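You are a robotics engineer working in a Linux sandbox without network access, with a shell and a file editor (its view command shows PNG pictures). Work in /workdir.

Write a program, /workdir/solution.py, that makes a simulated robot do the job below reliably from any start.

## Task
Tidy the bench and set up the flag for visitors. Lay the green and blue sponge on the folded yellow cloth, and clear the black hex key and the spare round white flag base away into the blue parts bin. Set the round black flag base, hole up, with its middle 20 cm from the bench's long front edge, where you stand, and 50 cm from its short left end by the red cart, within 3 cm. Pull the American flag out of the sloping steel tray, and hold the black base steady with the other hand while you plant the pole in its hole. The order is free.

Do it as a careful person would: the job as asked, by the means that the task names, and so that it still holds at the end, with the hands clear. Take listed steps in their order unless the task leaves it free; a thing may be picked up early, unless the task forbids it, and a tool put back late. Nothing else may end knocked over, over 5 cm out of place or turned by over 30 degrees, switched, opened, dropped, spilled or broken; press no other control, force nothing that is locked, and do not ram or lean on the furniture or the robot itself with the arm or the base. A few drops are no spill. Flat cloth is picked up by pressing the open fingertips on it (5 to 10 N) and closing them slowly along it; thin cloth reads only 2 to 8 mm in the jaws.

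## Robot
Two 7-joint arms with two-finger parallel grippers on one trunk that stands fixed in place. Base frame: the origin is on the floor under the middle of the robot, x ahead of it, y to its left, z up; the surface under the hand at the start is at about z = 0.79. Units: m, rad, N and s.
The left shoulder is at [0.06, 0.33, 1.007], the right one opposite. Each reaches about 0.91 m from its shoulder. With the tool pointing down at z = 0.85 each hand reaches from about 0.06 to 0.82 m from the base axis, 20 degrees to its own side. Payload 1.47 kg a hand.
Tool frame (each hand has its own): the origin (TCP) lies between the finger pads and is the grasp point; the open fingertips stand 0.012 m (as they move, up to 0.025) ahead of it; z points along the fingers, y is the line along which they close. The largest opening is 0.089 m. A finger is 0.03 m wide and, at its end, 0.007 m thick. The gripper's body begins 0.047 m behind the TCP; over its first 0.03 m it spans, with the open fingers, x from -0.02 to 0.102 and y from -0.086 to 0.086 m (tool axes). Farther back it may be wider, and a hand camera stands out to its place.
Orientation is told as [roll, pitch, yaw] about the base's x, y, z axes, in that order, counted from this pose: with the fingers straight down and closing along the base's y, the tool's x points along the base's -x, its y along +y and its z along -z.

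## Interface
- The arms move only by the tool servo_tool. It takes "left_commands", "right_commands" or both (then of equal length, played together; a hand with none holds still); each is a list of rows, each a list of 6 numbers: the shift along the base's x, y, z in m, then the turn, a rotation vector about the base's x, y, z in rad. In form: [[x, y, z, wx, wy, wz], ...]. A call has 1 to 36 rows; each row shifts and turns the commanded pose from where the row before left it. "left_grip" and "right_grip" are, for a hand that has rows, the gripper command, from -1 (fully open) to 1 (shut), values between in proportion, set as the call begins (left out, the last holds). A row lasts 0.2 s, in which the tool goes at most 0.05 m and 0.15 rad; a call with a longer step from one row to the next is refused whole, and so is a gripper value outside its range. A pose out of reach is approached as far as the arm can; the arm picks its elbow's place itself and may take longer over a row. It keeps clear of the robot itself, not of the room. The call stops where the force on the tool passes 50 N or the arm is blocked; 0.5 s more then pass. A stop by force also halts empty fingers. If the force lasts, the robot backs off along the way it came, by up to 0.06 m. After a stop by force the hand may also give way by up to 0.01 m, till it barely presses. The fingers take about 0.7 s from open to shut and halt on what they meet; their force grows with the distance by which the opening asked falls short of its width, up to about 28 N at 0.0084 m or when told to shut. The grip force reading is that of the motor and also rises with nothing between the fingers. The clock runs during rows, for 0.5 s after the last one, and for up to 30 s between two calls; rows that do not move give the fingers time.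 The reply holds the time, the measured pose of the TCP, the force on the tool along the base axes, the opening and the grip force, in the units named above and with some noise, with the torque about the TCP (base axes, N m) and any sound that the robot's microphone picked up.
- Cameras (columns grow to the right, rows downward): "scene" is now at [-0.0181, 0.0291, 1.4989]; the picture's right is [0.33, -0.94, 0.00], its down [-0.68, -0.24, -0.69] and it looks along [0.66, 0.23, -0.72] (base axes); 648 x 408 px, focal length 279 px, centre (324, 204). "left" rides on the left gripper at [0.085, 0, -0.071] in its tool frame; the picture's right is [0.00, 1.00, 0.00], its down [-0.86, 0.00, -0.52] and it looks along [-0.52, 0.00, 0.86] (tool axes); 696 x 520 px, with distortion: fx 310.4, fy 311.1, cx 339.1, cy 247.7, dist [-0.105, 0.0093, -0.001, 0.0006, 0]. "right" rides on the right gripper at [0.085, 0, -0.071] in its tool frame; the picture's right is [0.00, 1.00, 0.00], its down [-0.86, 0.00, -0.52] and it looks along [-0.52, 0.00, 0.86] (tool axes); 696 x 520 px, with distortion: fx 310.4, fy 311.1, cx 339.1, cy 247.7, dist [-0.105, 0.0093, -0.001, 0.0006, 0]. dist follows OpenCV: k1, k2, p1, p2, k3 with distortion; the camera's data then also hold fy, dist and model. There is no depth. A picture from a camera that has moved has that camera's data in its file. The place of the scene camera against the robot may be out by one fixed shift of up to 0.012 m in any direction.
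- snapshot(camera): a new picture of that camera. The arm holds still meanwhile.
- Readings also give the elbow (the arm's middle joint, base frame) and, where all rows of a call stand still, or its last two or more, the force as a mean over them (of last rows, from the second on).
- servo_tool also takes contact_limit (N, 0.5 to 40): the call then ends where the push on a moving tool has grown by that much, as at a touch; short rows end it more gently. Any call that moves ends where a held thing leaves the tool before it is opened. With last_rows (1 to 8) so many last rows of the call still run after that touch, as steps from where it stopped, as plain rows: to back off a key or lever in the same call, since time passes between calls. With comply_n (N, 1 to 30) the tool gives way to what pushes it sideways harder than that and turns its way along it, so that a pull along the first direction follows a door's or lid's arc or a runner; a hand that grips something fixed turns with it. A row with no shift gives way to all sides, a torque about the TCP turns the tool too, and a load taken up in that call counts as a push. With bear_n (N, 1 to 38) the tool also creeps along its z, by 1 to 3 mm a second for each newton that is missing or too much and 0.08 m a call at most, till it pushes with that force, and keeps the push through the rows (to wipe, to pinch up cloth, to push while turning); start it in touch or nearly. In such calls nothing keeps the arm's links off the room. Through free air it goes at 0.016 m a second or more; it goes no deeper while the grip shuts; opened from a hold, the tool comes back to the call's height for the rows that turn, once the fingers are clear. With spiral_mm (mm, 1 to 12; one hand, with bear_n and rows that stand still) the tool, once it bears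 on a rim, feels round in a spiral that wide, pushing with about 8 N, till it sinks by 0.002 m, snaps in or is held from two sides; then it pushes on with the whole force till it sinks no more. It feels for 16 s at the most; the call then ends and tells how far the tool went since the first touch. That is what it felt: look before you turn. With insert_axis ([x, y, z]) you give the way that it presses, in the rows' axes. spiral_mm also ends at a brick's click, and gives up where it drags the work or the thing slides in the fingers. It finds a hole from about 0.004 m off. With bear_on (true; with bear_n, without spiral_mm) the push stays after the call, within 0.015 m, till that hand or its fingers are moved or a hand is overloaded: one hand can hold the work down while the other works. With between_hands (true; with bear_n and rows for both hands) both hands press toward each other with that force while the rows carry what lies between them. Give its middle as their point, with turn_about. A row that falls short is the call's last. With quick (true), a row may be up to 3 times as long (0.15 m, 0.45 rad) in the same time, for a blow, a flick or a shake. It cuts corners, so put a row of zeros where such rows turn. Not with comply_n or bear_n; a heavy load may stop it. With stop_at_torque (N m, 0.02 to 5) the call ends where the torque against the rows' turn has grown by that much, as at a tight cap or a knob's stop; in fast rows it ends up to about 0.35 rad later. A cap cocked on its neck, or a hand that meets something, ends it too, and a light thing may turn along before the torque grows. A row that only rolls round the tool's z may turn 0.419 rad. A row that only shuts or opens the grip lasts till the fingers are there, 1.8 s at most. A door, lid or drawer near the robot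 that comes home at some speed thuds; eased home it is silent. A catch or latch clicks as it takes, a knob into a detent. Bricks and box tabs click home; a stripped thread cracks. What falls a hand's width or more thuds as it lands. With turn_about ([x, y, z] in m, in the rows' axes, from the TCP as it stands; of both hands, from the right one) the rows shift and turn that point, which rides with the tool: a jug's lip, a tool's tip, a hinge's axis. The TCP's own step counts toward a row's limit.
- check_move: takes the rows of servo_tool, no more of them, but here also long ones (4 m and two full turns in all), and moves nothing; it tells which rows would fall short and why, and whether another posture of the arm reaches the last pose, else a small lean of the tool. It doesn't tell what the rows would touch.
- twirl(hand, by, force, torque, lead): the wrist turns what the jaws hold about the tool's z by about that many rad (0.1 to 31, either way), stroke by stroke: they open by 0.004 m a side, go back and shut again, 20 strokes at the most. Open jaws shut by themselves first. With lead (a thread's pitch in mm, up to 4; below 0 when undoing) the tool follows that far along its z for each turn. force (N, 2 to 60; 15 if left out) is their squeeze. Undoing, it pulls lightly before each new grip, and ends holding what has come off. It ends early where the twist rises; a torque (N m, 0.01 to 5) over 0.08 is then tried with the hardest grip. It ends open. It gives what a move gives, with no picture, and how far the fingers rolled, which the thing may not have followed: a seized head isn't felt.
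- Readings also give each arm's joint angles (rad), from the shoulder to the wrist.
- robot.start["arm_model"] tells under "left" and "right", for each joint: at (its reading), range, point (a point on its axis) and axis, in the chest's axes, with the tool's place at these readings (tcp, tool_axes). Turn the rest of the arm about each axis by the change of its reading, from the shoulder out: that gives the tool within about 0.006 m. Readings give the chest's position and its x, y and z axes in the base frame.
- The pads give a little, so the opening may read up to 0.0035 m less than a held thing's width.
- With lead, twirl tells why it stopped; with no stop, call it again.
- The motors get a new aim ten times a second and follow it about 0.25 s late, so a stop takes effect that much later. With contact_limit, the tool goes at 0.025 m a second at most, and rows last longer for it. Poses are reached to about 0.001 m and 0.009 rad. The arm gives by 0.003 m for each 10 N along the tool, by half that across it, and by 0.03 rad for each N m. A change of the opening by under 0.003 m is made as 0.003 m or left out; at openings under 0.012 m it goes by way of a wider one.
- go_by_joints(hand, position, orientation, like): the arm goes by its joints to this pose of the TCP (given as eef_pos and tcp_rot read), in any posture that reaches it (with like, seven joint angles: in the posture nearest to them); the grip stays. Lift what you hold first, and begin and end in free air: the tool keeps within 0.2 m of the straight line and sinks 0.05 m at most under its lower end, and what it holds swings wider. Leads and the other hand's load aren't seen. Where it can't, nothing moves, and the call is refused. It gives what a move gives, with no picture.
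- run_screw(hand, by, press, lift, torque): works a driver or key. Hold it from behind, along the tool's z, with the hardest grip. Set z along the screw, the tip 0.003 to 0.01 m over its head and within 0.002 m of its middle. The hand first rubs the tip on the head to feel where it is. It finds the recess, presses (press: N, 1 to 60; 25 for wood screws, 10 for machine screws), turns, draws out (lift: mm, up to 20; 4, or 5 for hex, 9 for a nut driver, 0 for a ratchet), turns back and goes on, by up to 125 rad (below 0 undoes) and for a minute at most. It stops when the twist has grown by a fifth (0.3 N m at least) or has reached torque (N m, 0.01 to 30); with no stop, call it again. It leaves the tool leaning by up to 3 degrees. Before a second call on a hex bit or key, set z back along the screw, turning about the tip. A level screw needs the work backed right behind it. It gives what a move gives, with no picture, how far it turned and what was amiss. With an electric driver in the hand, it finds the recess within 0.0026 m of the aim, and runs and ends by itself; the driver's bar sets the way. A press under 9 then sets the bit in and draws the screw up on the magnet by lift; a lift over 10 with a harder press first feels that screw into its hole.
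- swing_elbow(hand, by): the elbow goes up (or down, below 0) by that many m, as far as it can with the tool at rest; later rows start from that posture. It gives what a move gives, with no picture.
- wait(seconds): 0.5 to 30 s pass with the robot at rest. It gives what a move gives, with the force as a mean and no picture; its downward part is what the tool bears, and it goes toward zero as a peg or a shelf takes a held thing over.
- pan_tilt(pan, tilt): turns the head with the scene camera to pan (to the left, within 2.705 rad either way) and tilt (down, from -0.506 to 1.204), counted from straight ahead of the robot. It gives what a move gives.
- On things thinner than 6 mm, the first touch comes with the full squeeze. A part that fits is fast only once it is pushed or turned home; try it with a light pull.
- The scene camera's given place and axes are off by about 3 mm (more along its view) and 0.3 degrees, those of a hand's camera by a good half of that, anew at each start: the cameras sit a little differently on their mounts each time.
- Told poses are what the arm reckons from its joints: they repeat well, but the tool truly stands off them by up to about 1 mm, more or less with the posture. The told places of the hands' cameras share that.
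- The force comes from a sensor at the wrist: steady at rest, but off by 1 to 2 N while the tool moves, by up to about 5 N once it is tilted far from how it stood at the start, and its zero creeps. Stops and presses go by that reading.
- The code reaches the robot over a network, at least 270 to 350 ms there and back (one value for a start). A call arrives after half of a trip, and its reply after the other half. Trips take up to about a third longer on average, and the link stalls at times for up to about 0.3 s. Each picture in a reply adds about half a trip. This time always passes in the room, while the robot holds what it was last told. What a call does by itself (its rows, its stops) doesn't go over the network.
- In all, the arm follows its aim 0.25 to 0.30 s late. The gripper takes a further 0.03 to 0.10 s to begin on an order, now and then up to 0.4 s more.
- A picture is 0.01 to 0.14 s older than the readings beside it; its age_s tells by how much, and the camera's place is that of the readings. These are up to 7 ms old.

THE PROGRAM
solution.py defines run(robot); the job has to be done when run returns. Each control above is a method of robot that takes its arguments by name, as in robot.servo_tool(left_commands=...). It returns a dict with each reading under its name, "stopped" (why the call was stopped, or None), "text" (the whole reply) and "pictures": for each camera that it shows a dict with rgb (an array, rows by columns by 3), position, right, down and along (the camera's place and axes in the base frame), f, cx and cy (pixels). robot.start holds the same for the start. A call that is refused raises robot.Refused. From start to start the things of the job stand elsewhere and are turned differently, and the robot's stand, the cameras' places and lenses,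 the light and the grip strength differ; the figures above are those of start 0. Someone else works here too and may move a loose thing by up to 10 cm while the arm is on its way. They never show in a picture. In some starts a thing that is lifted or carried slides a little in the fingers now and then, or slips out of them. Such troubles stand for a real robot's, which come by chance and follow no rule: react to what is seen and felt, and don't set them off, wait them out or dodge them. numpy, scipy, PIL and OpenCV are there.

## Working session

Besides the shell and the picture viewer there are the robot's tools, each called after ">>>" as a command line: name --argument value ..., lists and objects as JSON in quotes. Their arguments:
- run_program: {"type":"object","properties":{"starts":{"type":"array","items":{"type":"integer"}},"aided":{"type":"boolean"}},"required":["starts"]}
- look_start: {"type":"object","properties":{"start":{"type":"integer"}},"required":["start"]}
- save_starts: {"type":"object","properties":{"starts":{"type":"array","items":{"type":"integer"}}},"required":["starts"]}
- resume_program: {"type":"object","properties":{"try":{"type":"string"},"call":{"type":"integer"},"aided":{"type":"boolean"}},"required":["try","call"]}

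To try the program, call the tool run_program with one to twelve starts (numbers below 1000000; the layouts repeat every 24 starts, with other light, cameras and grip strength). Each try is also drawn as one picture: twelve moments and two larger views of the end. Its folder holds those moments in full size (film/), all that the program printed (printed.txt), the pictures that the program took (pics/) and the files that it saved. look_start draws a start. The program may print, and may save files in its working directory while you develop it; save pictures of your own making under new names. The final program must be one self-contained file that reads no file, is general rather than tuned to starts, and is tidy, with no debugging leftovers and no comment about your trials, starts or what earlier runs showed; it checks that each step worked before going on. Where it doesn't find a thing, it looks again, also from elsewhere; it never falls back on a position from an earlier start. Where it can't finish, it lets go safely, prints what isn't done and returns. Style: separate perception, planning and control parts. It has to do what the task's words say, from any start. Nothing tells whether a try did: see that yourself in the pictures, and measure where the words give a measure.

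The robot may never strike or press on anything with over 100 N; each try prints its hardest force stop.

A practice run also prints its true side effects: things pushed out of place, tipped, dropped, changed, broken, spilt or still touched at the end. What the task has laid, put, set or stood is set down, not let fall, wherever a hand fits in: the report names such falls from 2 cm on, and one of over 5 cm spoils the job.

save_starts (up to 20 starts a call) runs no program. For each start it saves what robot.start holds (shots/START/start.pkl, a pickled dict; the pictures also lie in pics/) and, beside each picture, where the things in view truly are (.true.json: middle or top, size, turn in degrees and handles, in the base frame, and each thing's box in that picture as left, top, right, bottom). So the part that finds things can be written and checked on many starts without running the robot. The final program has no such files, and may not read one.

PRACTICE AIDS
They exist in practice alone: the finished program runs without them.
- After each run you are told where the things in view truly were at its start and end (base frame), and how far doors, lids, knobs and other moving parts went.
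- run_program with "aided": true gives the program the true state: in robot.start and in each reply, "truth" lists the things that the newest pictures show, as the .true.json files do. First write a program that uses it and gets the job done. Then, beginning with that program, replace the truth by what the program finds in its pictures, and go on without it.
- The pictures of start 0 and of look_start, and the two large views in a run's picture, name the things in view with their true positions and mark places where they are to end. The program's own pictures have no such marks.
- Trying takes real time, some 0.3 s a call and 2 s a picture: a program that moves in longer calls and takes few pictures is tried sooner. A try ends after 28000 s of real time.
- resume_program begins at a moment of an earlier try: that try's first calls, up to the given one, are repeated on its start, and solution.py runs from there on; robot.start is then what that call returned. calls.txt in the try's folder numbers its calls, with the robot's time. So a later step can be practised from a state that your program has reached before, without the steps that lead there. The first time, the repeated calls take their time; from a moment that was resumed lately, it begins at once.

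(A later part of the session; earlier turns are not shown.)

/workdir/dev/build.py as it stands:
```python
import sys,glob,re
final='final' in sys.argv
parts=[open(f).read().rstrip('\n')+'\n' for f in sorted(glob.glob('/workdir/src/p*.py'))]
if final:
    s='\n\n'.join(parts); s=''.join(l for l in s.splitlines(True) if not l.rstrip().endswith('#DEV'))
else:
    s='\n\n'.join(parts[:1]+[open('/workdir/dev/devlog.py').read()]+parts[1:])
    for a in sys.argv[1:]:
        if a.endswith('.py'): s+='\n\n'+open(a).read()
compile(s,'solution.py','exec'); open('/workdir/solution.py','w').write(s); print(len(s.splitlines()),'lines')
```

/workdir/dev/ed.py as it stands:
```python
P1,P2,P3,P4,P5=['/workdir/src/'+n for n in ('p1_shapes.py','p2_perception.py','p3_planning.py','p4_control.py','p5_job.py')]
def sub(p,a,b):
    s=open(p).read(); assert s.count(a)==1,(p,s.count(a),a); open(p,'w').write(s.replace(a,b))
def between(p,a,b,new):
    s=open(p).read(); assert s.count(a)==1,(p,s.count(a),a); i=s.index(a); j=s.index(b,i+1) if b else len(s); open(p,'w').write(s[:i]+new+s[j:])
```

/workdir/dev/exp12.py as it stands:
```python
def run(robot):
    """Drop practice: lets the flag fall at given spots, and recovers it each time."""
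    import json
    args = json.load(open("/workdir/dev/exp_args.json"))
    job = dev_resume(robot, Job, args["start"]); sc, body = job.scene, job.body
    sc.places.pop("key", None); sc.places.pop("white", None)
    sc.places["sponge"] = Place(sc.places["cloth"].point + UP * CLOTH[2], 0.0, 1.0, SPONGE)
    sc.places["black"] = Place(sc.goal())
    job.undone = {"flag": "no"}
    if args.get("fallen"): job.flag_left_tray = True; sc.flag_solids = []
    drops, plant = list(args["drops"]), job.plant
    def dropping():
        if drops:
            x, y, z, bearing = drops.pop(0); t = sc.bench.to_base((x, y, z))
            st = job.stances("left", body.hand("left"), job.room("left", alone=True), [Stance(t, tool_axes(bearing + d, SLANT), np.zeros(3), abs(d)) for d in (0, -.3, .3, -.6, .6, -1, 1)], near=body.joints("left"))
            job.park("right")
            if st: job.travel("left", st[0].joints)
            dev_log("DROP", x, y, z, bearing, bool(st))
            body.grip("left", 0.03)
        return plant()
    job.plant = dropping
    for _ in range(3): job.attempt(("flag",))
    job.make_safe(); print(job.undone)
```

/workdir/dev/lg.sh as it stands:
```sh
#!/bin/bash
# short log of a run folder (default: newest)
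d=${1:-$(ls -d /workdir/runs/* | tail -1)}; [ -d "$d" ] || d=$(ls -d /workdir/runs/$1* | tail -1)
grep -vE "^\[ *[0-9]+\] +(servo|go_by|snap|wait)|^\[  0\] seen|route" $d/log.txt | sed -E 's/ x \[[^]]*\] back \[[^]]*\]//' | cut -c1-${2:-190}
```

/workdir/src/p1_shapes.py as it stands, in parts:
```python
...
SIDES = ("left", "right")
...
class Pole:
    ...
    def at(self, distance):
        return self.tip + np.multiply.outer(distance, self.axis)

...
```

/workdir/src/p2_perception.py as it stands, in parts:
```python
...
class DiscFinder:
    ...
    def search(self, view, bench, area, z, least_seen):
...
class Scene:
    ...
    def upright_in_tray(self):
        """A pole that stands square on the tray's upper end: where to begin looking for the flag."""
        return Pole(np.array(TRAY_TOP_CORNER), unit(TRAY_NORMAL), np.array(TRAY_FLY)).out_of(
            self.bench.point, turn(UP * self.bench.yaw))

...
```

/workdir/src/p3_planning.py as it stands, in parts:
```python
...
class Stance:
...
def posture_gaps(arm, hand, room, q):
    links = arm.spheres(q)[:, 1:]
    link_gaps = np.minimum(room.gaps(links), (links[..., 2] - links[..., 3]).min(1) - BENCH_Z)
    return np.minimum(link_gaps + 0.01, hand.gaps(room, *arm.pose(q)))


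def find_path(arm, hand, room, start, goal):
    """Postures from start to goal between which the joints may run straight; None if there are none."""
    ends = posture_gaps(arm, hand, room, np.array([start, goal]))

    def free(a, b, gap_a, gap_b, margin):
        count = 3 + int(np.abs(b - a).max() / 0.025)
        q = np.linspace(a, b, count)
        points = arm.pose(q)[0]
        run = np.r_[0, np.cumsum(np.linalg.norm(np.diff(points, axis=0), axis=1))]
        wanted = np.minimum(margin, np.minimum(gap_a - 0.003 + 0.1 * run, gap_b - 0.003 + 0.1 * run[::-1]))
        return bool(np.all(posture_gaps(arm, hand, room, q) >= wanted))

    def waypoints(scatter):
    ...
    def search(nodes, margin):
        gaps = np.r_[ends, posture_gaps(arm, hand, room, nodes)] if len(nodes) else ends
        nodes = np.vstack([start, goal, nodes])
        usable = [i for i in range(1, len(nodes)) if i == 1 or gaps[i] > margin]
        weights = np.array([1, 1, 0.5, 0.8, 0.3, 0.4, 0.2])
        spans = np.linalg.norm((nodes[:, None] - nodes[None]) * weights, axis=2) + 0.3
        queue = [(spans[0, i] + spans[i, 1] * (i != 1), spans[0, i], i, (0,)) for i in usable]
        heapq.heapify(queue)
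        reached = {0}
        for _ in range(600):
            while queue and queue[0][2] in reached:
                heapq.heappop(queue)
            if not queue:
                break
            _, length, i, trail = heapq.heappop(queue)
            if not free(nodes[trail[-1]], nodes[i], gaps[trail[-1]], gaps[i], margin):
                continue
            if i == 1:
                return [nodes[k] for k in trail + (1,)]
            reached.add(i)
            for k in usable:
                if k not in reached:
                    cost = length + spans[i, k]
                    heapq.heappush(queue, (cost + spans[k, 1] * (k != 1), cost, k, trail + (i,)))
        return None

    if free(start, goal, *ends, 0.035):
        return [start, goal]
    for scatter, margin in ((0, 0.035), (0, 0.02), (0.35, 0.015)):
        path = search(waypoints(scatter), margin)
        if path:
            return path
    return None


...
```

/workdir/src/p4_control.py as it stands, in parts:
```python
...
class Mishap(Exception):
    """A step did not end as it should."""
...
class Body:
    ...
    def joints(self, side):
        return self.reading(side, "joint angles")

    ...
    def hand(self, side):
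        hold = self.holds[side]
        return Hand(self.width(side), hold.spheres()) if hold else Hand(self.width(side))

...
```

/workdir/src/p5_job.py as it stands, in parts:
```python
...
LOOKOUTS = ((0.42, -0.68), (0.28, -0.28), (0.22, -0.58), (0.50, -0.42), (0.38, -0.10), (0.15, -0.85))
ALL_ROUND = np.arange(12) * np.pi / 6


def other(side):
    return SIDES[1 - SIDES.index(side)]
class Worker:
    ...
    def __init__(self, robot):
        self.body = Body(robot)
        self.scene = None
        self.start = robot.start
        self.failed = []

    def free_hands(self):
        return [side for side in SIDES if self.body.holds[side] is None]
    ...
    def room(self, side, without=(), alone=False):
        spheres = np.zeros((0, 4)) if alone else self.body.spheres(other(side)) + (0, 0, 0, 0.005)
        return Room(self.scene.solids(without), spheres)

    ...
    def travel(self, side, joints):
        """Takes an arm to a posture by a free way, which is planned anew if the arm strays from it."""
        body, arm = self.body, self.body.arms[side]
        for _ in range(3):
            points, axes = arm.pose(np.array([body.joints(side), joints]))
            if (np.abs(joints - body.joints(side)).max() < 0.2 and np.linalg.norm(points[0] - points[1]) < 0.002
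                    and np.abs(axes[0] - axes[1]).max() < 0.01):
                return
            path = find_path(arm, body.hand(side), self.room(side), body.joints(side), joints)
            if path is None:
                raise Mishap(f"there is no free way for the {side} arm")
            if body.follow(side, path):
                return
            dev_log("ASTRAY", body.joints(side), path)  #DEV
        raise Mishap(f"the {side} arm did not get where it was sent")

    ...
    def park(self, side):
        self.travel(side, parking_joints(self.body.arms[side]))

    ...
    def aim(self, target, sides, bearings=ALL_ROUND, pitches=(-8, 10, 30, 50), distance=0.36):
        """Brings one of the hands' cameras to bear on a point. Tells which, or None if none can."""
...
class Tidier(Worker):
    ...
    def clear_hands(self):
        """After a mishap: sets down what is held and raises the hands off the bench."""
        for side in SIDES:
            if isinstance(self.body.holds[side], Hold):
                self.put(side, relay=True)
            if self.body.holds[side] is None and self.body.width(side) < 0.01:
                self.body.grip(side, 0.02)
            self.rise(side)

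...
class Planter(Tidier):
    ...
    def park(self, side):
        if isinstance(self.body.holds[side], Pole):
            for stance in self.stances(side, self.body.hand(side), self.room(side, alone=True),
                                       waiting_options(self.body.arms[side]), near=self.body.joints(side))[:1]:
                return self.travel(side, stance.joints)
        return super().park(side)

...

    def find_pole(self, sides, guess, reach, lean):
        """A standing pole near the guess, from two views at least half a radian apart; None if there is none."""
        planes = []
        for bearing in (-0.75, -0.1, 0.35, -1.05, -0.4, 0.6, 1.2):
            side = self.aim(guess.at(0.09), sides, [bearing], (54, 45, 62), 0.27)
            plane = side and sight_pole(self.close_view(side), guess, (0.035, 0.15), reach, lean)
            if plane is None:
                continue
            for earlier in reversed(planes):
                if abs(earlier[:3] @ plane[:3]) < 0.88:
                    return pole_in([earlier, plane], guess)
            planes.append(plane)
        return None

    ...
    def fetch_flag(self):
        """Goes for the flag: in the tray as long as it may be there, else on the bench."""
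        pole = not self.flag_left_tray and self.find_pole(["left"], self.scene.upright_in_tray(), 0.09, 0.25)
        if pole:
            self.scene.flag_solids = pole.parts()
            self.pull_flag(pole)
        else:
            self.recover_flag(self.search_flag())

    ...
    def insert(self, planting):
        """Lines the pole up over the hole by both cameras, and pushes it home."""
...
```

View /workdir/runs/035_start53/film.png

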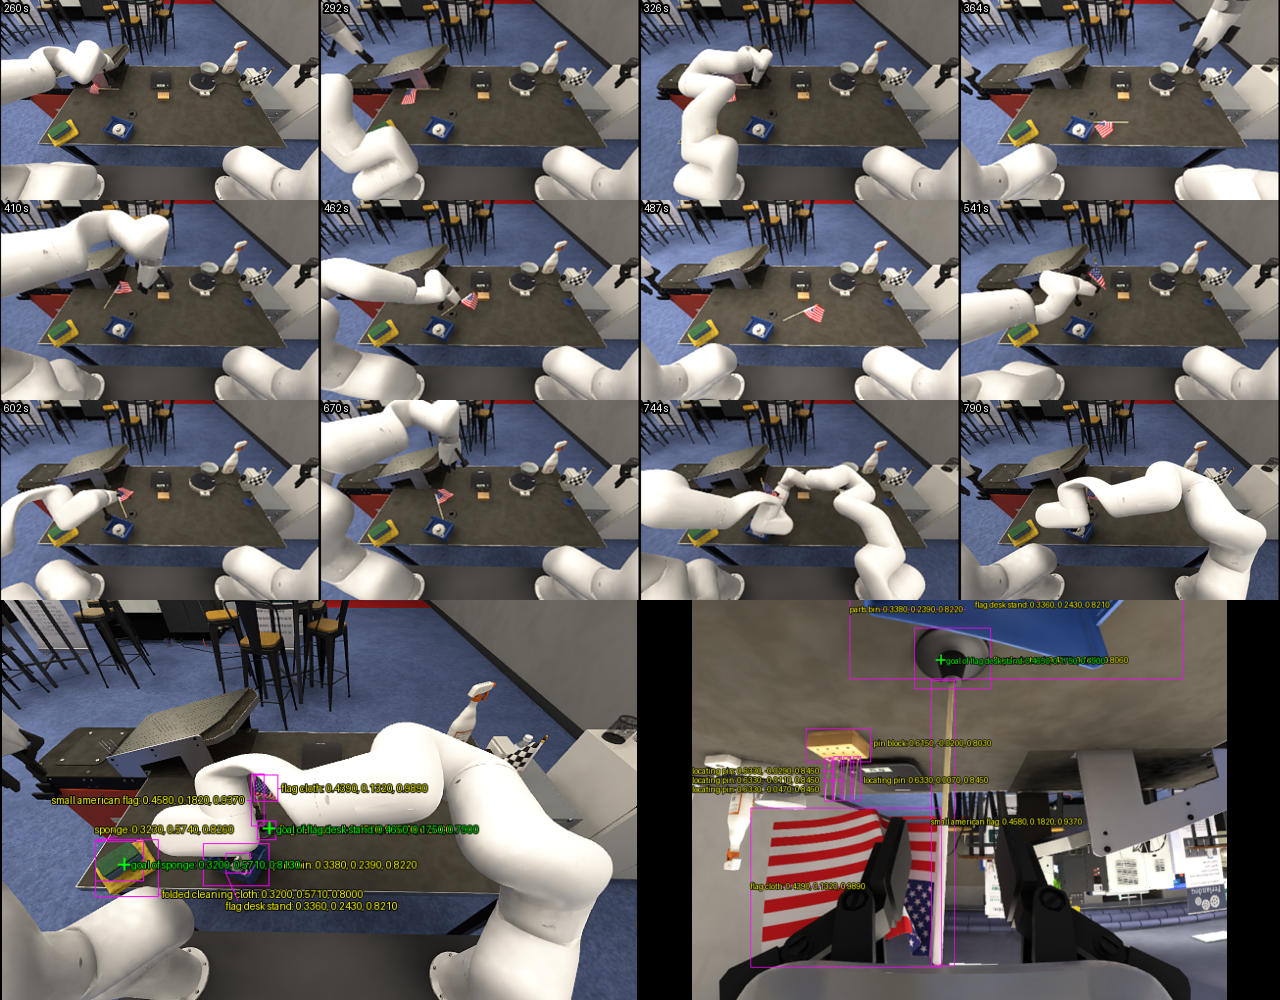

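```bash
cd /workdir; grep -E "^\[(13[3-9]|140|11[5-9]|12[0-1]|15[1-7]| 9[2-7])\]" runs/035_start53/log.txt | cut -c1-230; grep -E "^\[(19[5-9]|20[0-6])\]" runs/035_start53/log.txt | cut -c1-160
```

```text
[ 92]    servo l  p [0.4664 0.0209 0.9294] w 0.0261 gf 0.1 F [ 0.3 -0.6  0.3] t 516.3 cpu 28  
[ 93]    servo l {'contact_limit': 4} p [0.4667 0.0245 0.8236] w 0.0261 gf 0.1 F [ 0.2 -0.6  0.5] t 522.5 cpu 28  
[ 94]    servo l {'contact_limit': 3} p [0.4672 0.0221 0.8189] w 0.0261 gf 0.4 F [ 0.1 -0.5  1.1] t 525.1 cpu 28 STOP stopped in row 9 (left hand): the force on the tool changed by as much as was asked; the commanded pose now lies
[ 95]    servo l  p [0.4672 0.0222 0.8189] w 0.0261 gf 0.2 F [-0.7 -0.3  3. ] t 526.1 cpu 28  
[ 96]    servo l {'left_grip': 1.0} p [0.4674 0.0221 0.8187] w 0.0049 gf 26.2 F [ 0.2 -1.6  3.1] t 527.9 cpu 28  
[ 97]    servo l {'contact_limit': 10} p [0.4667 0.0236 0.867 ] w 0.0049 gf 26.5 F [ 0.  -0.6  0. ] t 531.4 cpu 28  
[115]    snap left
[115] pole line rival 0.0002 0.0445 0.44 seen 0.1 off -0.0013 slope 0.001
[116]    servo l  p [0.5355 0.0932 0.9302] w 0.0261 gf 0.1 F [ 0.4 -0.3  0.7] t 577.2 cpu 35  
[117]    servo l {'contact_limit': 4} p [0.5352 0.0922 0.8245] w 0.0261 gf 0.1 F [ 0.3 -0.4  0.2] t 584.2 cpu 35  
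[118]    servo l {'contact_limit': 3} p [0.5362 0.093  0.8191] w 0.0261 gf 0.2 F [-0.1 -0.4  0.9] t 586.8 cpu 35 STOP stopped in row 9 (left hand): the force on the tool changed by as much as was asked; the commanded pose now lies
[119]    servo l  p [0.5362 0.093  0.819 ] w 0.0261 gf 0.0 F [-1.   0.2  2.9] t 587.9 cpu 35  
[120]    servo l {'left_grip': 1.0} p [0.5365 0.0927 0.8187] w 0.0049 gf 25.9 F [ 0.7 -0.9  2.2] t 589.9 cpu 35  
[121]    servo l {'contact_limit': 10} p [0.5358 0.0932 0.8677] w 0.0049 gf 26.1 F [ 0.1 -0.2  0. ] t 593.3 cpu 35  
[133]    snap left
[133] pole line rival 0.0 0.0433 0.43 seen 0.1 off -0.0007 slope 0.014
[134]    servo l  p [0.5245 0.2678 0.9296] w 0.0261 gf 0.1 F [ 0.  -0.1  0. ] t 627.6 cpu 41  
[135]    servo l {'contact_limit': 4} p [0.5243 0.2679 0.8241] w 0.0261 gf 0.0 F [-0.1 -0.1  0.2] t 633.8 cpu 41  
[136]    servo l {'contact_limit': 3} p [0.5248 0.2678 0.8192] w 0.0261 gf 0.0 F [-0.3  0.   1.1] t 636.4 cpu 41 STOP stopped in row 9 (left hand): the force on the tool changed by as much as was asked; the commanded pose now lies
[137]    servo l  p [0.5249 0.2677 0.8191] w 0.0261 gf 0.1 F [-1.   0.3  3. ] t 637.4 cpu 41  
[138]    servo l {'left_grip': 1.0} p [0.5251 0.2678 0.8188] w 0.0049 gf 25.9 F [ 0.2 -0.6  2.5] t 639.3 cpu 41  
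[139]    servo l {'contact_limit': 10} p [0.5248 0.2681 0.8676] w 0.0049 gf 26.4 F [ 0.4  0.  -0.1] t 642.7 cpu 41  
[140]    servo l {'contact_limit': 6} p [0.5247 0.2679 0.8989] w 0.0 gf 22.3 F [0.1 0.  0.1] t 644.8 cpu 41 STOP stopped in row 7 (left hand): the held thing left the tool; the commanded pose is now the measured one ['heard: thud'
[140] PRINT With the flag: the left hand lost what it held.
[151]    snap left
[151] pole line rival 0.0 0.0442 0.44 seen 0.1 off -0.001 slope 0.007
[152]    servo l  p [0.5038 0.2784 0.9303] w 0.0261 gf 0.1 F [ 0.3 -0.4  0.2] t 673.8 cpu 46  
[153]    servo l {'contact_limit': 4} p [0.5041 0.2784 0.8247] w 0.0261 gf 0.1 F [-0.2 -0.2  0.2] t 680.0 cpu 46  
[154]    servo l {'contact_limit': 3} p [0.504  0.2787 0.8192] w 0.0261 gf 0.1 F [ 0.1 -0.2  0.6] t 682.3 cpu 46 STOP stopped in row 7 (left hand): the force on the tool changed by as much as was asked; the commanded pose now lies
[155]    servo l  p [0.504  0.2787 0.8192] w 0.0261 gf 0.1 F [-0.9 -0.1  3. ] t 683.4 cpu 46  
[156]    servo l {'left_grip': 1.0} p [0.505  0.2786 0.8191] w 0.0049 gf 26.2 F [0.5 0.3 1.8] t 685.4 cpu 46  
[157]    servo l {'contact_limit': 10} p [0.5044 0.2789 0.8681] w 0.0049 gf 26.1 F [-0.1 -0.2  0.1] t 688.8 cpu 46  
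[195]    servo r  p [0.5116 0.1433 0.9163] w 0.0455 gf 0.1 F [ 0.1  0.4 -0.4] t 765.2 cpu 51  
[196]    go_by l  p [0.3154 0.3681 1.0506] w 0.0339 gf 0.1 F [-0.1 -0.4  0. ] t 767.5 cpu 51  
[197]    go_by l  p [0.3299 0.5703 1.1574] w 0.0339 gf 0.1 F [ 0.1 -0.3  0. ] t 769.7 cpu 51  
[198]    go_by r  p [ 0.4892 -0.4605  1.1933] w 0.0455 gf 0.2 F [-0.1  0.2 -0.3] t 772.6 cpu 51  
[199]    go_by r  p [ 0.3307 -0.5696  1.1574] w 0.0455 gf 0.1 F [ 0.4  0.2 -0.4] t 775.0 cpu 51  
[200]    go_by l  p [0.4021 0.2391 0.9819] w 0.0339 gf 0.1 F [0.  0.2 0.1] t 778.0 cpu 51  
[201]    snap left
[201] pole line rival 0.0094 0.0666 0.58 seen 0.115 off -0.0018 slope -0.025
[202]    go_by l  p [0.3298 0.5705 1.1568] w 0.0339 gf 0.0 F [ 0.1 -0.3 -0.1] t 781.7 cpu 51  
[203]    go_by r  p [ 0.5242 -0.2243  1.1668] w 0.0455 gf 0.1 F [ 0.4 -0.4 -0.5] t 785.1 cpu 53  
[204]    go_by r  p [0.323  0.1817 1.2   ] w 0.0455 gf 0.0 F [ 0.7 -0.4 -0.7] t 786.9 cpu 53  
[205]    go_by r  p [0.3832 0.1952 0.9815] w 0.0455 gf 0.0 F [-0.2  0.3 -0.4] t 789.2 cpu 53  
[206]    snap right
[206] pole line rival 0.0012 0.0685 0.6 seen 0.115 off -0.0041 slope -0.042
[206] pole standing [0.4588 0.1878 0.8002] [ 0.0042 -0.0463  0.9989] centre [0.4594 0.1813 0.939 ] truth ([0.458, 0.182, 0.937], 3) [0.457, 0.187, 0.797]
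[206] PRINT In clearing the hands: there is no free way for the right arm.
[206] PRINT {}
```

```bash
cd /workdir; cat > /tmp/e.py <<'EOF'
import sys; sys.path.insert(0,'/workdir/dev')
from ed import *
sub(P3,'''def find_path(arm, hand, room, start, goal):
    """Postures from start to goal between which the joints may run straight; None if there are none."""
''','''def find_path(arm, hand, room, start, goal, passed):
    """Postures from start to goal between which the joints may run straight; None if there are none.
    Postures that the arm has passed may serve again."""
''')
sub(P3,'''        path = search(waypoints(scatter), margin)
''','''        path = search(np.vstack([waypoints(scatter), *passed]), margin)
''')
sub(P3,'''        gaps = np.r_[ends, posture_gaps(arm, hand, room, nodes)] if len(nodes) else ends
        nodes = np.vstack([start, goal, nodes])
''','''        nodes = np.vstack([start, goal, nodes])
        gaps = posture_gaps(arm, hand, room, nodes)
''')
sub(P3,'''    ends = posture_gaps(arm, hand, room, np.array([start, goal]))

    def free(''','''
    def free(''')
sub(P3,'''    if free(start, goal, *ends, 0.035):''','''    if free(start, goal, *posture_gaps(arm, hand, room, np.array([start, goal])), 0.035):''')
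sub(P5,'''            path = find_path(arm, body.hand(side), self.room(side), body.joints(side), joints)
            if path is None:
                raise Mishap(f"there is no free way for the {side} arm")
''','''            path = find_path(arm, body.hand(side), self.room(side), body.joints(side), joints, self.passed[side][-8:])
            if path is None:
                raise Mishap(f"there is no free way for the {side} arm")
            self.passed[side] += path[:-1]
''')
sub(P5,'''        self.failed = []
''','''        self.failed = []
        self.passed = {side: [] for side in SIDES}
''')
sub(P5,'''    def find_pole(self, sides, guess, reach, lean):''','''    def find_pole(self, outlooks, guess, reach, lean):''')
sub(P5,'''        for bearing in (-0.75, -0.1, 0.35, -1.05, -0.4, 0.6, 1.2):
            side = self.aim(guess.at(0.09), sides, [bearing], (54, 45, 62), 0.27)
''','''        for hand, bearing in outlooks:
            side = self.aim(guess.at(0.09), [hand], [bearing], (54, 45, 62), 0.27)
''')
sub(P5,'''self.find_pole(["left"], self.scene.upright_in_tray(), 0.09, 0.25)''','''self.find_pole(TOWARD_TRAY, self.scene.upright_in_tray(), 0.09, 0.25)''')
sub(P5,'''        for side in SIDES:
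            self.park(side)
        seen = self.find_pole(SIDES, pole, 0.02, 0.15)
''','''        seen = self.find_pole(TOWARD_BASE, pole, 0.02, 0.15)
''')
sub(P5,'''ALL_ROUND = np.arange(12) * np.pi / 6
''','''ALL_ROUND = np.arange(12) * np.pi / 6
TOWARD_TRAY = [("left", bearing) for bearing in (-0.75, -0.1, 0.35, -1.05, -0.4, 0.6, 1.2)]
TOWARD_BASE = [("left", -0.9), ("right", 1.3), ("right", 0.9), ("left", -0.5), ("left", -1.4), ("right", 1.8)]
''')
EOF
python3 /tmp/e.py
echo '{"start":8,"drops":[[0.2,-0.5,0.2,0.0],[0.3,-0.3,0.3,-0.5],[0.12,-0.55,0.2,0.5],[0.25,-0.2,0.3,0.2],[0.3,-0.62,0.25,-0.3]]}' > dev/exp_args.json; python3 dev/build.py dev/exp12.py; grep -n "seen" runs/022_start8/log.txt | head -12 | cut -c1-120; grep -n "bench" runs/022_start8/log.txt | head -1
```

```text
2546 lines
2:[  0] seen bin [ 0.376 -0.089  0.79 ] yaw 278 q 0.95 None err [ 0. -0.] tyaw 8.0 tilt 0
3:[  0] seen cloth [0.3802 0.2529 0.79  ] yaw 38 q 0.95 None err [-0.8 -1.1] tyaw 37.0 tilt 0
4:[  0] seen block [ 0.6273 -0.3149  0.79  ] yaw -1 q 0.58 None 
5:[  0] seen scale [ 0.8232 -0.2955  0.79  ] yaw -0 q 0.89 None 
6:[  0] seen sponge [ 0.7729 -0.1247  0.79  ] yaw 70 q 0.96 (0.089, 0.06, 0.032) err [ 0.9 -0.7] tyaw None tilt None
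7:[  0] seen white [0.6353 0.2694 0.79  ] yaw 0 q 1.00 None err [-3.7  0.4] tyaw 9.0 tilt 0
8:[  0] seen black [ 0.6386 -0.1618  0.79  ] yaw 0 q 0.99 None err [-1.4  0.2] tyaw -66.0 tilt 0
9:[  0] seen key None
14:[  4] seen key None
18:[  7] seen key [0.7256 0.1499 0.79  ] yaw 163 q 0.95 1 err [ 1.8 -1.5] tyaw 162.0 tilt 0
25:[ 12] seen sponge [ 0.7711 -0.1252  0.79  ] yaw 70 q 0.96 (0.089, 0.06, 0.032) err [-0.9 -1.2] tyaw None tilt None
51:[ 29] seen sponge [0.3804 0.2545 0.808 ] yaw 141 q 0.95 (0.089, 0.06, 0.032) err [ 0.4 -0.5] tyaw None tilt None
1:[  0] bench [0.3114 0.4352 0.79  ] -0.25 goal [ 0.5132 -0.0697  0.79  ]
```

>>> resume_program --try "022_start8" --call 96 --aided true

```text
start 8: the program ran to its end; ended at 2068 s after 680 calls; force stops 0; side effects: none; picture: runs/036_start8/film.png
truly, at the start (base frame, m): sponge middle [0.772, -0.124, 0.806]; folded cleaning cloth middle [0.381, 0.254, 0.8], turned 37.0 degrees; flag desk stand middle [0.64, -0.162, 0.806], turned -66.0 degrees; demo bench top [0.69, -0.26, 0.79], turned -90.0 degrees; small american flag middle [0.778, 0.182, 1.081], turned 124.0 degrees; black stand's hole top [0.64, -0.162, 0.797], turned -66.0 degrees; flag desk stand middle [0.639, 0.269, 0.806], turned 9.0 degrees; parts bin middle [0.376, -0.089, 0.822], turned 8.0 degrees; hex key middle [0.718, 0.137, 0.792], turned 162.0 degrees; bolt middle [0.361, -0.091, 0.803], turned 98.0 degrees; nut middle [0.4, -0.106, 0.798], turned 98.0 degrees; washer middle [0.394, -0.061, 0.795], turned 98.0 degrees
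truly, at the end (base frame, m): sponge middle [0.38, 0.255, 0.826]; folded cleaning cloth middle [0.381, 0.254, 0.8], turned 37.0 degrees; flag desk stand middle [0.511, -0.071, 0.806], turned -56.0 degrees; demo bench top [0.69, -0.26, 0.79], turned -90.0 degrees; small american flag middle [0.695, -0.004, 0.793], turned 61.0 degrees; black stand's hole top [0.511, -0.071, 0.797], turned -56.0 degrees; flag desk stand middle [0.38, -0.092, 0.822], turned -66.0 degrees; parts bin middle [0.376, -0.089, 0.822], turned 8.0 degrees; hex key middle [0.363, -0.094, 0.796], turned 97.0 degrees
truly, parts that move: kitchen scale tare button slides from 0 (shut) to 2 (open) mm: -0 at the start, -0 to -0 on the way, -0 at the end; button slides from 0 (shut) to 2 (open) mm: -0 at the start, -0 to -0 on the way, -0 at the end; turntable plate turns from 0 (shut) to 360 (open) degrees: 0 at the start, 0 to 0 on the way, 0 at the end
With the flag: the left hand lost what it held.
With the flag: the pole is not where it seemed to be.
With the flag: the pole is not where it seemed to be.
With the flag: the pole is not where it seemed to be.
{'flag': 'too many tries failed'}
```

```bash
cd /workdir; dev/lg.sh 036_start8 200 | grep -v "base line\|rate \|tip 0\|arrived" | head -120
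```

```text
[  3] pole line rival 0.012 0.0591 0.51 seen 0.115 off -0.0154 slope -0.005
[  5] pole line rival 0.011 0.0676 0.59 seen 0.115 off -0.0099 slope -0.005
[  5] pole in tray [0.7775 0.1498 0.9472] [-0.0011  0.2539  0.9672] centre [0.7774 0.1851 1.0816] truth ([0.778, 0.182, 1.081], 15) [0.511, -0.071, 0.797]
[  5] PLAN pole left  cost 0.79 [0.7695 0.175  1.0515] z [ 0.72  0.02 -0.7 ] q [ 0.19  0.16  0.08  1.85 -0.56  0.41 -2.08]
[  8] pole line rival 0.0 0.0587 0.59 seen 0.1 off -0.0001 slope -0.001
[ 13] DROP 0.2 -0.5 0.2 0.0 True
[ 14] PRINT With the flag: the left hand lost what it held.
[ 18] stripes [0.] right [ 0.6204 -0.0822  0.82  ]
[ 18] fallen fit 1 0.0 [13]
[ 21] stripes [-0.9] left [ 0.6087 -0.0572  0.82  ]
[ 21] fallen fit 2 1.94 [13, 12]
[ 21] pole fallen [ 0.4772 -0.0164  0.7901] [ 0.9325 -0.3611  0.0047] centre [ 0.6068 -0.0665  0.7907] truth ([0.607, -0.068, 0.793], 90) [0.511, -0.071, 0.797]
[ 24] stripes [0.9] right [ 0.6129 -0.0794  0.82  ]
[ 24] fallen fit 3 2.97 [13, 12, 20]
[ 24] pole fallen [ 0.4771 -0.0163  0.7901] [ 0.9325 -0.3611  0.0047] centre [ 0.6067 -0.0665  0.7907] truth ([0.607, -0.068, 0.793], 90) [0.511, -0.071, 0.797]
[ 24] PLAN pole right  cost 0.03 [ 0.599  -0.0635  0.8197] z [-0.35  0.13 -0.93] q [0.35 0.77 0.01 1.02 0.24 1.64 0.71]
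[ 27] pole line rival 0.0 0.0163 0.16 seen 0.1 off -0.0009 slope -0.011
[ 27] PRINT With the flag: the pole is not where it seemed to be.
[ 29] stripes [0.] right [ 0.6204 -0.0823  0.82  ]
[ 29] fallen fit 1 0.0 [8]
[ 32] stripes [-0.9] left [ 0.6085 -0.0571  0.82  ]
[ 32] fallen fit 2 1.77 [8, 15]
[ 32] pole fallen [ 0.4772 -0.0163  0.7905] [ 0.932  -0.3623  0.004 ] centre [ 0.6067 -0.0666  0.7911] truth ([0.607, -0.068, 0.793], 90) [0.511, -0.071, 0.797]
[ 35] stripes [0.9] right [ 0.6127 -0.0795  0.82  ]
[ 35] fallen fit 3 2.81 [8, 15, 20]
[ 35] pole fallen [ 0.477  -0.0163  0.7903] [ 0.932  -0.3623  0.0041] centre [ 0.6066 -0.0667  0.7908] truth ([0.607, -0.068, 0.793], 90) [0.511, -0.071, 0.797]
[ 35] PLAN pole right  cost 0.07 [ 0.5973 -0.0631  0.8197] z [ 0.35 -0.14 -0.93] q [ 0.6   0.31 -0.06  1.84 -0.41  0.79 -1.96]
[ 38] pole line rival 0.0 0.0124 0.16 seen 0.077 off 0.0008 slope 0.006
[ 38] PRINT With the flag: the pole is not where it seemed to be.
[ 40] stripes [0.] right [ 0.6033 -0.0629  0.82  ]
[ 40] fallen fit 1 0.0 [10]
[ 42] stripes [-0.9] right [ 0.6145 -0.0662  0.82  ]
[ 42] fallen fit 2 0.61 [10, 16]
[ 42] pole fallen [ 0.7391 -0.1174  0.7782] [-0.7281  0.2812  0.6252] centre [ 0.6379 -0.0783  0.8651] truth ([0.607, -0.068, 0.793], 90) [0.511, -0.071, 0.797]
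[ 44] stripes [0.9] right [ 0.613  -0.0795  0.82  ]
[ 44] fallen fit 3 2.58 [10, 16, 20]
[ 44] pole fallen [ 0.4762 -0.0162  0.7905] [ 0.9333 -0.3591 -0.0014] centre [ 0.6059 -0.0661  0.7903] truth ([0.607, -0.068, 0.793], 90) [0.511, -0.071, 0.797]
[ 44] PLAN pole right  cost 0.26 [ 0.5967 -0.0626  0.8197] z [ 0.35 -0.13 -0.93] q [ 0.6   0.31 -0.06  1.84 -0.4   0.79  1.17]
[ 47] pole line rival 0.0 0.0196 0.2 seen 0.1 off -0.0004 slope 0.012
[ 47] PRINT With the flag: the pole is not where it seemed to be.
[ 49] stripes [0.] right [ 0.6152 -0.083   0.82  ]
[ 49] fallen fit 1 0.0 [14]
[ 52] stripes [-0.9] left [ 0.6082 -0.0574  0.82  ]
[ 52] fallen fit 2 1.86 [14, 11]
[ 52] pole fallen [ 0.4774 -0.0165  0.79  ] [ 0.9318 -0.363   0.0059] centre [ 0.6069 -0.067   0.7909] truth ([0.607, -0.068, 0.793], 90) [0.511, -0.071, 0.797]
[ 55] stripes [0.9] right [ 0.6131 -0.0797  0.82  ]
[ 55] fallen fit 3 2.9 [14, 11, 20]
[ 55] pole fallen [ 0.4773 -0.0165  0.79  ] [ 0.9318 -0.363   0.0059] centre [ 0.6069 -0.067   0.7909] truth ([0.607, -0.068, 0.793], 90) [0.511, -0.071, 0.797]
[ 55] PLAN pole right  cost 0.26 [ 0.5992 -0.064   0.8197] z [-0.34  0.13 -0.93] q [ 0.35  0.77  0.01  1.02  0.24  1.63 -2.43]
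[ 58] pole line rival 0.0 0.0225 0.22 seen 0.1 off 0.0004 slope 0.007
[ 64] PLAN flag low right  cost 0.43 [ 0.6451 -0.0128  0.8212] z [-0.19  0.32 -0.93] q [ 0.34  0.8   0.06  0.98  0.34  1.43 -1.78]
[ 68] set down at 0.0004
[ 73] stripes [0.] right [ 0.6334 -0.0119  0.82  ]
[ 73] fallen fit 1 0.0 [8]
[ 76] stripes [-0.9] left [ 0.6414 -0.0085  0.82  ]
[ 76] fallen fit 2 2.14 [8, 10]
[ 76] pole fallen [ 0.4627 -0.0025  0.7899] [ 0.9193 -0.3934 -0.0058] centre [ 0.5904 -0.0572  0.789 ] truth ([0.59, -0.057, 0.793], 90) [0.511, -0.071, 0.797]
[ 79] stripes [0.9] right [ 0.6387 -0.0232  0.82  ]
[ 79] fallen fit 3 3.64 [8, 10, 20]
[ 79] pole fallen [ 0.4625 -0.0025  0.7897] [ 0.9205 -0.3908  0.0006] centre [ 0.5905 -0.0568  0.7898] truth ([0.59, -0.057, 0.793], 90) [0.511, -0.071, 0.797]
[ 79] PLAN pole right  cost 0.36 [ 0.5814 -0.053   0.8197] z [ 0.35 -0.15 -0.93] q [ 0.63  0.29 -0.05  1.86 -0.42  0.82 -1.9 ]
[ 82] pole line rival 0.0056 0.0388 0.51 seen 0.077 off 0.0006 slope -0.011
[ 88] PLAN flag low right  cost 0.38 [ 0.6846 -0.0304  0.8213] z [ 0.33 -0.19 -0.92] q [ 0.6   0.66 -0.07  1.26 -0.34  1.05 -1.95]
[ 92] set down at -0.0026
[ 97] stripes [0.] right [0.746  0.0142 0.82  ]
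[ 97] fallen fit 1 0.0 [5]
[101] stripes [-0.9] left [0.7631 0.0161 0.82  ]
[101] fallen fit 2 2.06 [5, 6]
[101] pole fallen [0.5754 0.0339 0.7907] [ 0.8689 -0.495   0.0031] centre [ 0.6962 -0.0349  0.7911] truth ([0.695, -0.036, 0.793], 90) [0.511, -0.071, 0.797]
[104] stripes [0.9] right [ 0.7547 -0.0069  0.82  ]
[104] fallen fit 3 3.6 [5, 6, 4]
[104] pole fallen [0.5763 0.0337 0.7899] [ 0.8694 -0.4941  0.0001] centre [ 0.6971 -0.0349  0.7899] truth ([0.695, -0.036, 0.793], 90) [0.511, -0.071, 0.797]
[104] PLAN pole right  cost 0.07 [ 0.6885 -0.0301  0.8197] z [ 0.33 -0.19 -0.93] q [ 0.59  0.69 -0.08  1.26 -0.33  1.03 -1.94]
[107] pole line rival 0.0069 0.0379 0.49 seen 0.077 off -0.0006 slope 0.011
[113] PLAN flag low right  cost 0.29 [ 0.6843 -0.0307  0.821 ] z [ 0.33 -0.19 -0.93] q [ 0.59  0.66 -0.07  1.26 -0.34  1.05 -1.92]
[117] set down at -0.0026
[122] stripes [0.] right [0.7504 0.0105 0.82  ]
[122] fallen fit 1 0.0 [6]
[125] stripes [-0.9] left [0.764  0.0206 0.82  ]
[125] fallen fit 2 2.09 [6, 5]
[125] pole fallen [0.5759 0.0377 0.7904] [ 0.8558 -0.5173  0.0092] centre [ 0.6949 -0.0342  0.7917] truth ([0.695, -0.036, 0.793], 90) [0.511, -0.071, 0.797]
[128] stripes [0.9] right [ 0.7608 -0.0089  0.82  ]
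[128] fallen fit 3 3.59 [6, 5, 6]
[128] pole fallen [0.576  0.0377 0.7904] [ 0.8558 -0.5173  0.0092] centre [ 0.6949 -0.0342  0.7917] truth ([0.695, -0.036, 0.793], 90) [0.511, -0.071, 0.797]
[128] PLAN pole right  cost 0.07 [ 0.6863 -0.029   0.8197] z [ 0.33 -0.2  -0.92] q [ 0.6   0.69 -0.08  1.26 -0.35  1.04 -1.9 ]
[131] pole line rival 0.0047 0.0383 0.5 seen 0.077 off -0.0001 slope 0.011
[137] PLAN flag low right  cost 0.29 [ 0.6845 -0.0303  0.8189] z [ 0.32 -0.19 -0.93] q [ 0.59  0.67 -0.07  1.26 -0.33  1.05 -1.92]
[141] set down at -0.0004
[146] stripes [0.] right [0.7527 0.0105 0.82  ]
[146] fallen fit 1 0.0 [5]
[149] stripes [-0.9] left [0.7652 0.0214 0.82  ]
[149] fallen fit 2 2.29 [5, 5]
[149] pole fallen [0.5773 0.0379 0.7912] [ 0.8548 -0.5189  0.0023] centre [ 0.6961 -0.0342  0.7915] truth ([0.696, -0.035, 0.793], 90) [0.511, -0.071, 0.797]
[152] stripes [0.9] right [ 0.7622 -0.0088  0.82  ]
[152] fallen fit 3 3.8 [5, 5, 8]
[152] pole fallen [0.5774 0.0379 0.7912] [ 0.8548 -0.5189  0.0023] centre [ 0.6962 -0.0342  0.7915] truth ([0.696, -0.035, 0.793], 90) [0.511, -0.071, 0.797]
[152] PLAN pole right  cost 0.07 [ 0.6877 -0.0291  0.8197] z [ 0.32 -0.2  -0.93] q [ 0.59  0.7  -0.08  1.24 -0.34  1.05 -1.91]
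[155] pole line rival 0.0034 0.0384 0.5 seen 0.077 off 0.0003 slope -0.001
[161] PLAN flag low right  cost 0.29 [ 0.6845 -0.031   0.8191] z [ 0.32 -0.19 -0.93] q [ 0.59  0.67 -0.07  1.26 -0.33  1.05 -1.94]
[165] set down at -0.001
[170] stripes [0.] right [0.7512 0.0106 0.82  ]
[170] fallen fit 1 0.0 [6]
[174] stripes [-0.9] left [0.7635 0.0216 0.82  ]
[174] fallen fit 2 2.14 [6, 6]
[174] pole fallen [0.5758 0.0354 0.7896] [ 0.8637 -0.5035  0.0205] centre [ 0.6959 -0.0346  0.7924] truth ([0.695, -0.036, 0.793], 90) [0.511, -0.071, 0.797]
[177] stripes [0.9] right [ 0.761  -0.0079  0.82  ]
[177] fallen fit 3 3.62 [6, 6, 4]
[177] pole fallen [0.5752 0.0362 0.7902] [ 0.8599 -0.5104  0.0061] centre [ 0.6947 -0.0348  0.7911] truth ([0.695, -0.036, 0.793], 90) [0.511, -0.071, 0.797]
[177] PLAN pole right  cost 0.07 [ 0.6861 -0.0297  0.8197] z [ 0.33 -0.19 -0.92] q [ 0.6   0.68 -0.08  1.26 -0.34  1.03 -1.91]
[180] pole line rival 0.0041 0.0373 0.49 seen 0.077 off 0.0004 slope 0.007
[186] PLAN flag low right  cost 0.29 [ 0.6846 -0.0307  0.8198] z [ 0.33 -0.19 -0.93] q [ 0.59  0.67 -0.07  1.26 -0.34  1.05 -1.93]
[190] set down at -0.0015
[197] stripes [0.] right [ 0.7667 -0.0083  0.82  ]
[197] fallen fit 1 0.0 [2]
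[200] stripes [-0.9] left [0.7653 0.0198 0.82  ]
[200] fallen fit 2 2.62 [2, 7]
[200] pole fallen [0.5764 0.0356 0.7901] [ 0.8595 -0.511   0.0068] centre [ 0.6959 -0.0354  0.7911] truth ([0.696, -0.036, 0.793], 90) [0.511, -0.071, 0.797]
[200] PLAN pole right  cost 0.07 [ 0.6873 -0.0303  0.8197] z [ 0.33 -0.19 -0.92] q [ 0.59  0.69 -0.08  1.26 -0.34  1.03 -1.91]
[205] pole line rival 0.0049 0.0377 0.5 seen 0.076 off -0.0003 slope 0.001
[211] PLAN flag low right  cost 0.29 [ 0.6841 -0.032   0.8197] z [ 0.32 -0.19 -0.93] q [ 0.59  0.66 -0.07  1.27 -0.34  1.04 -1.94]
```

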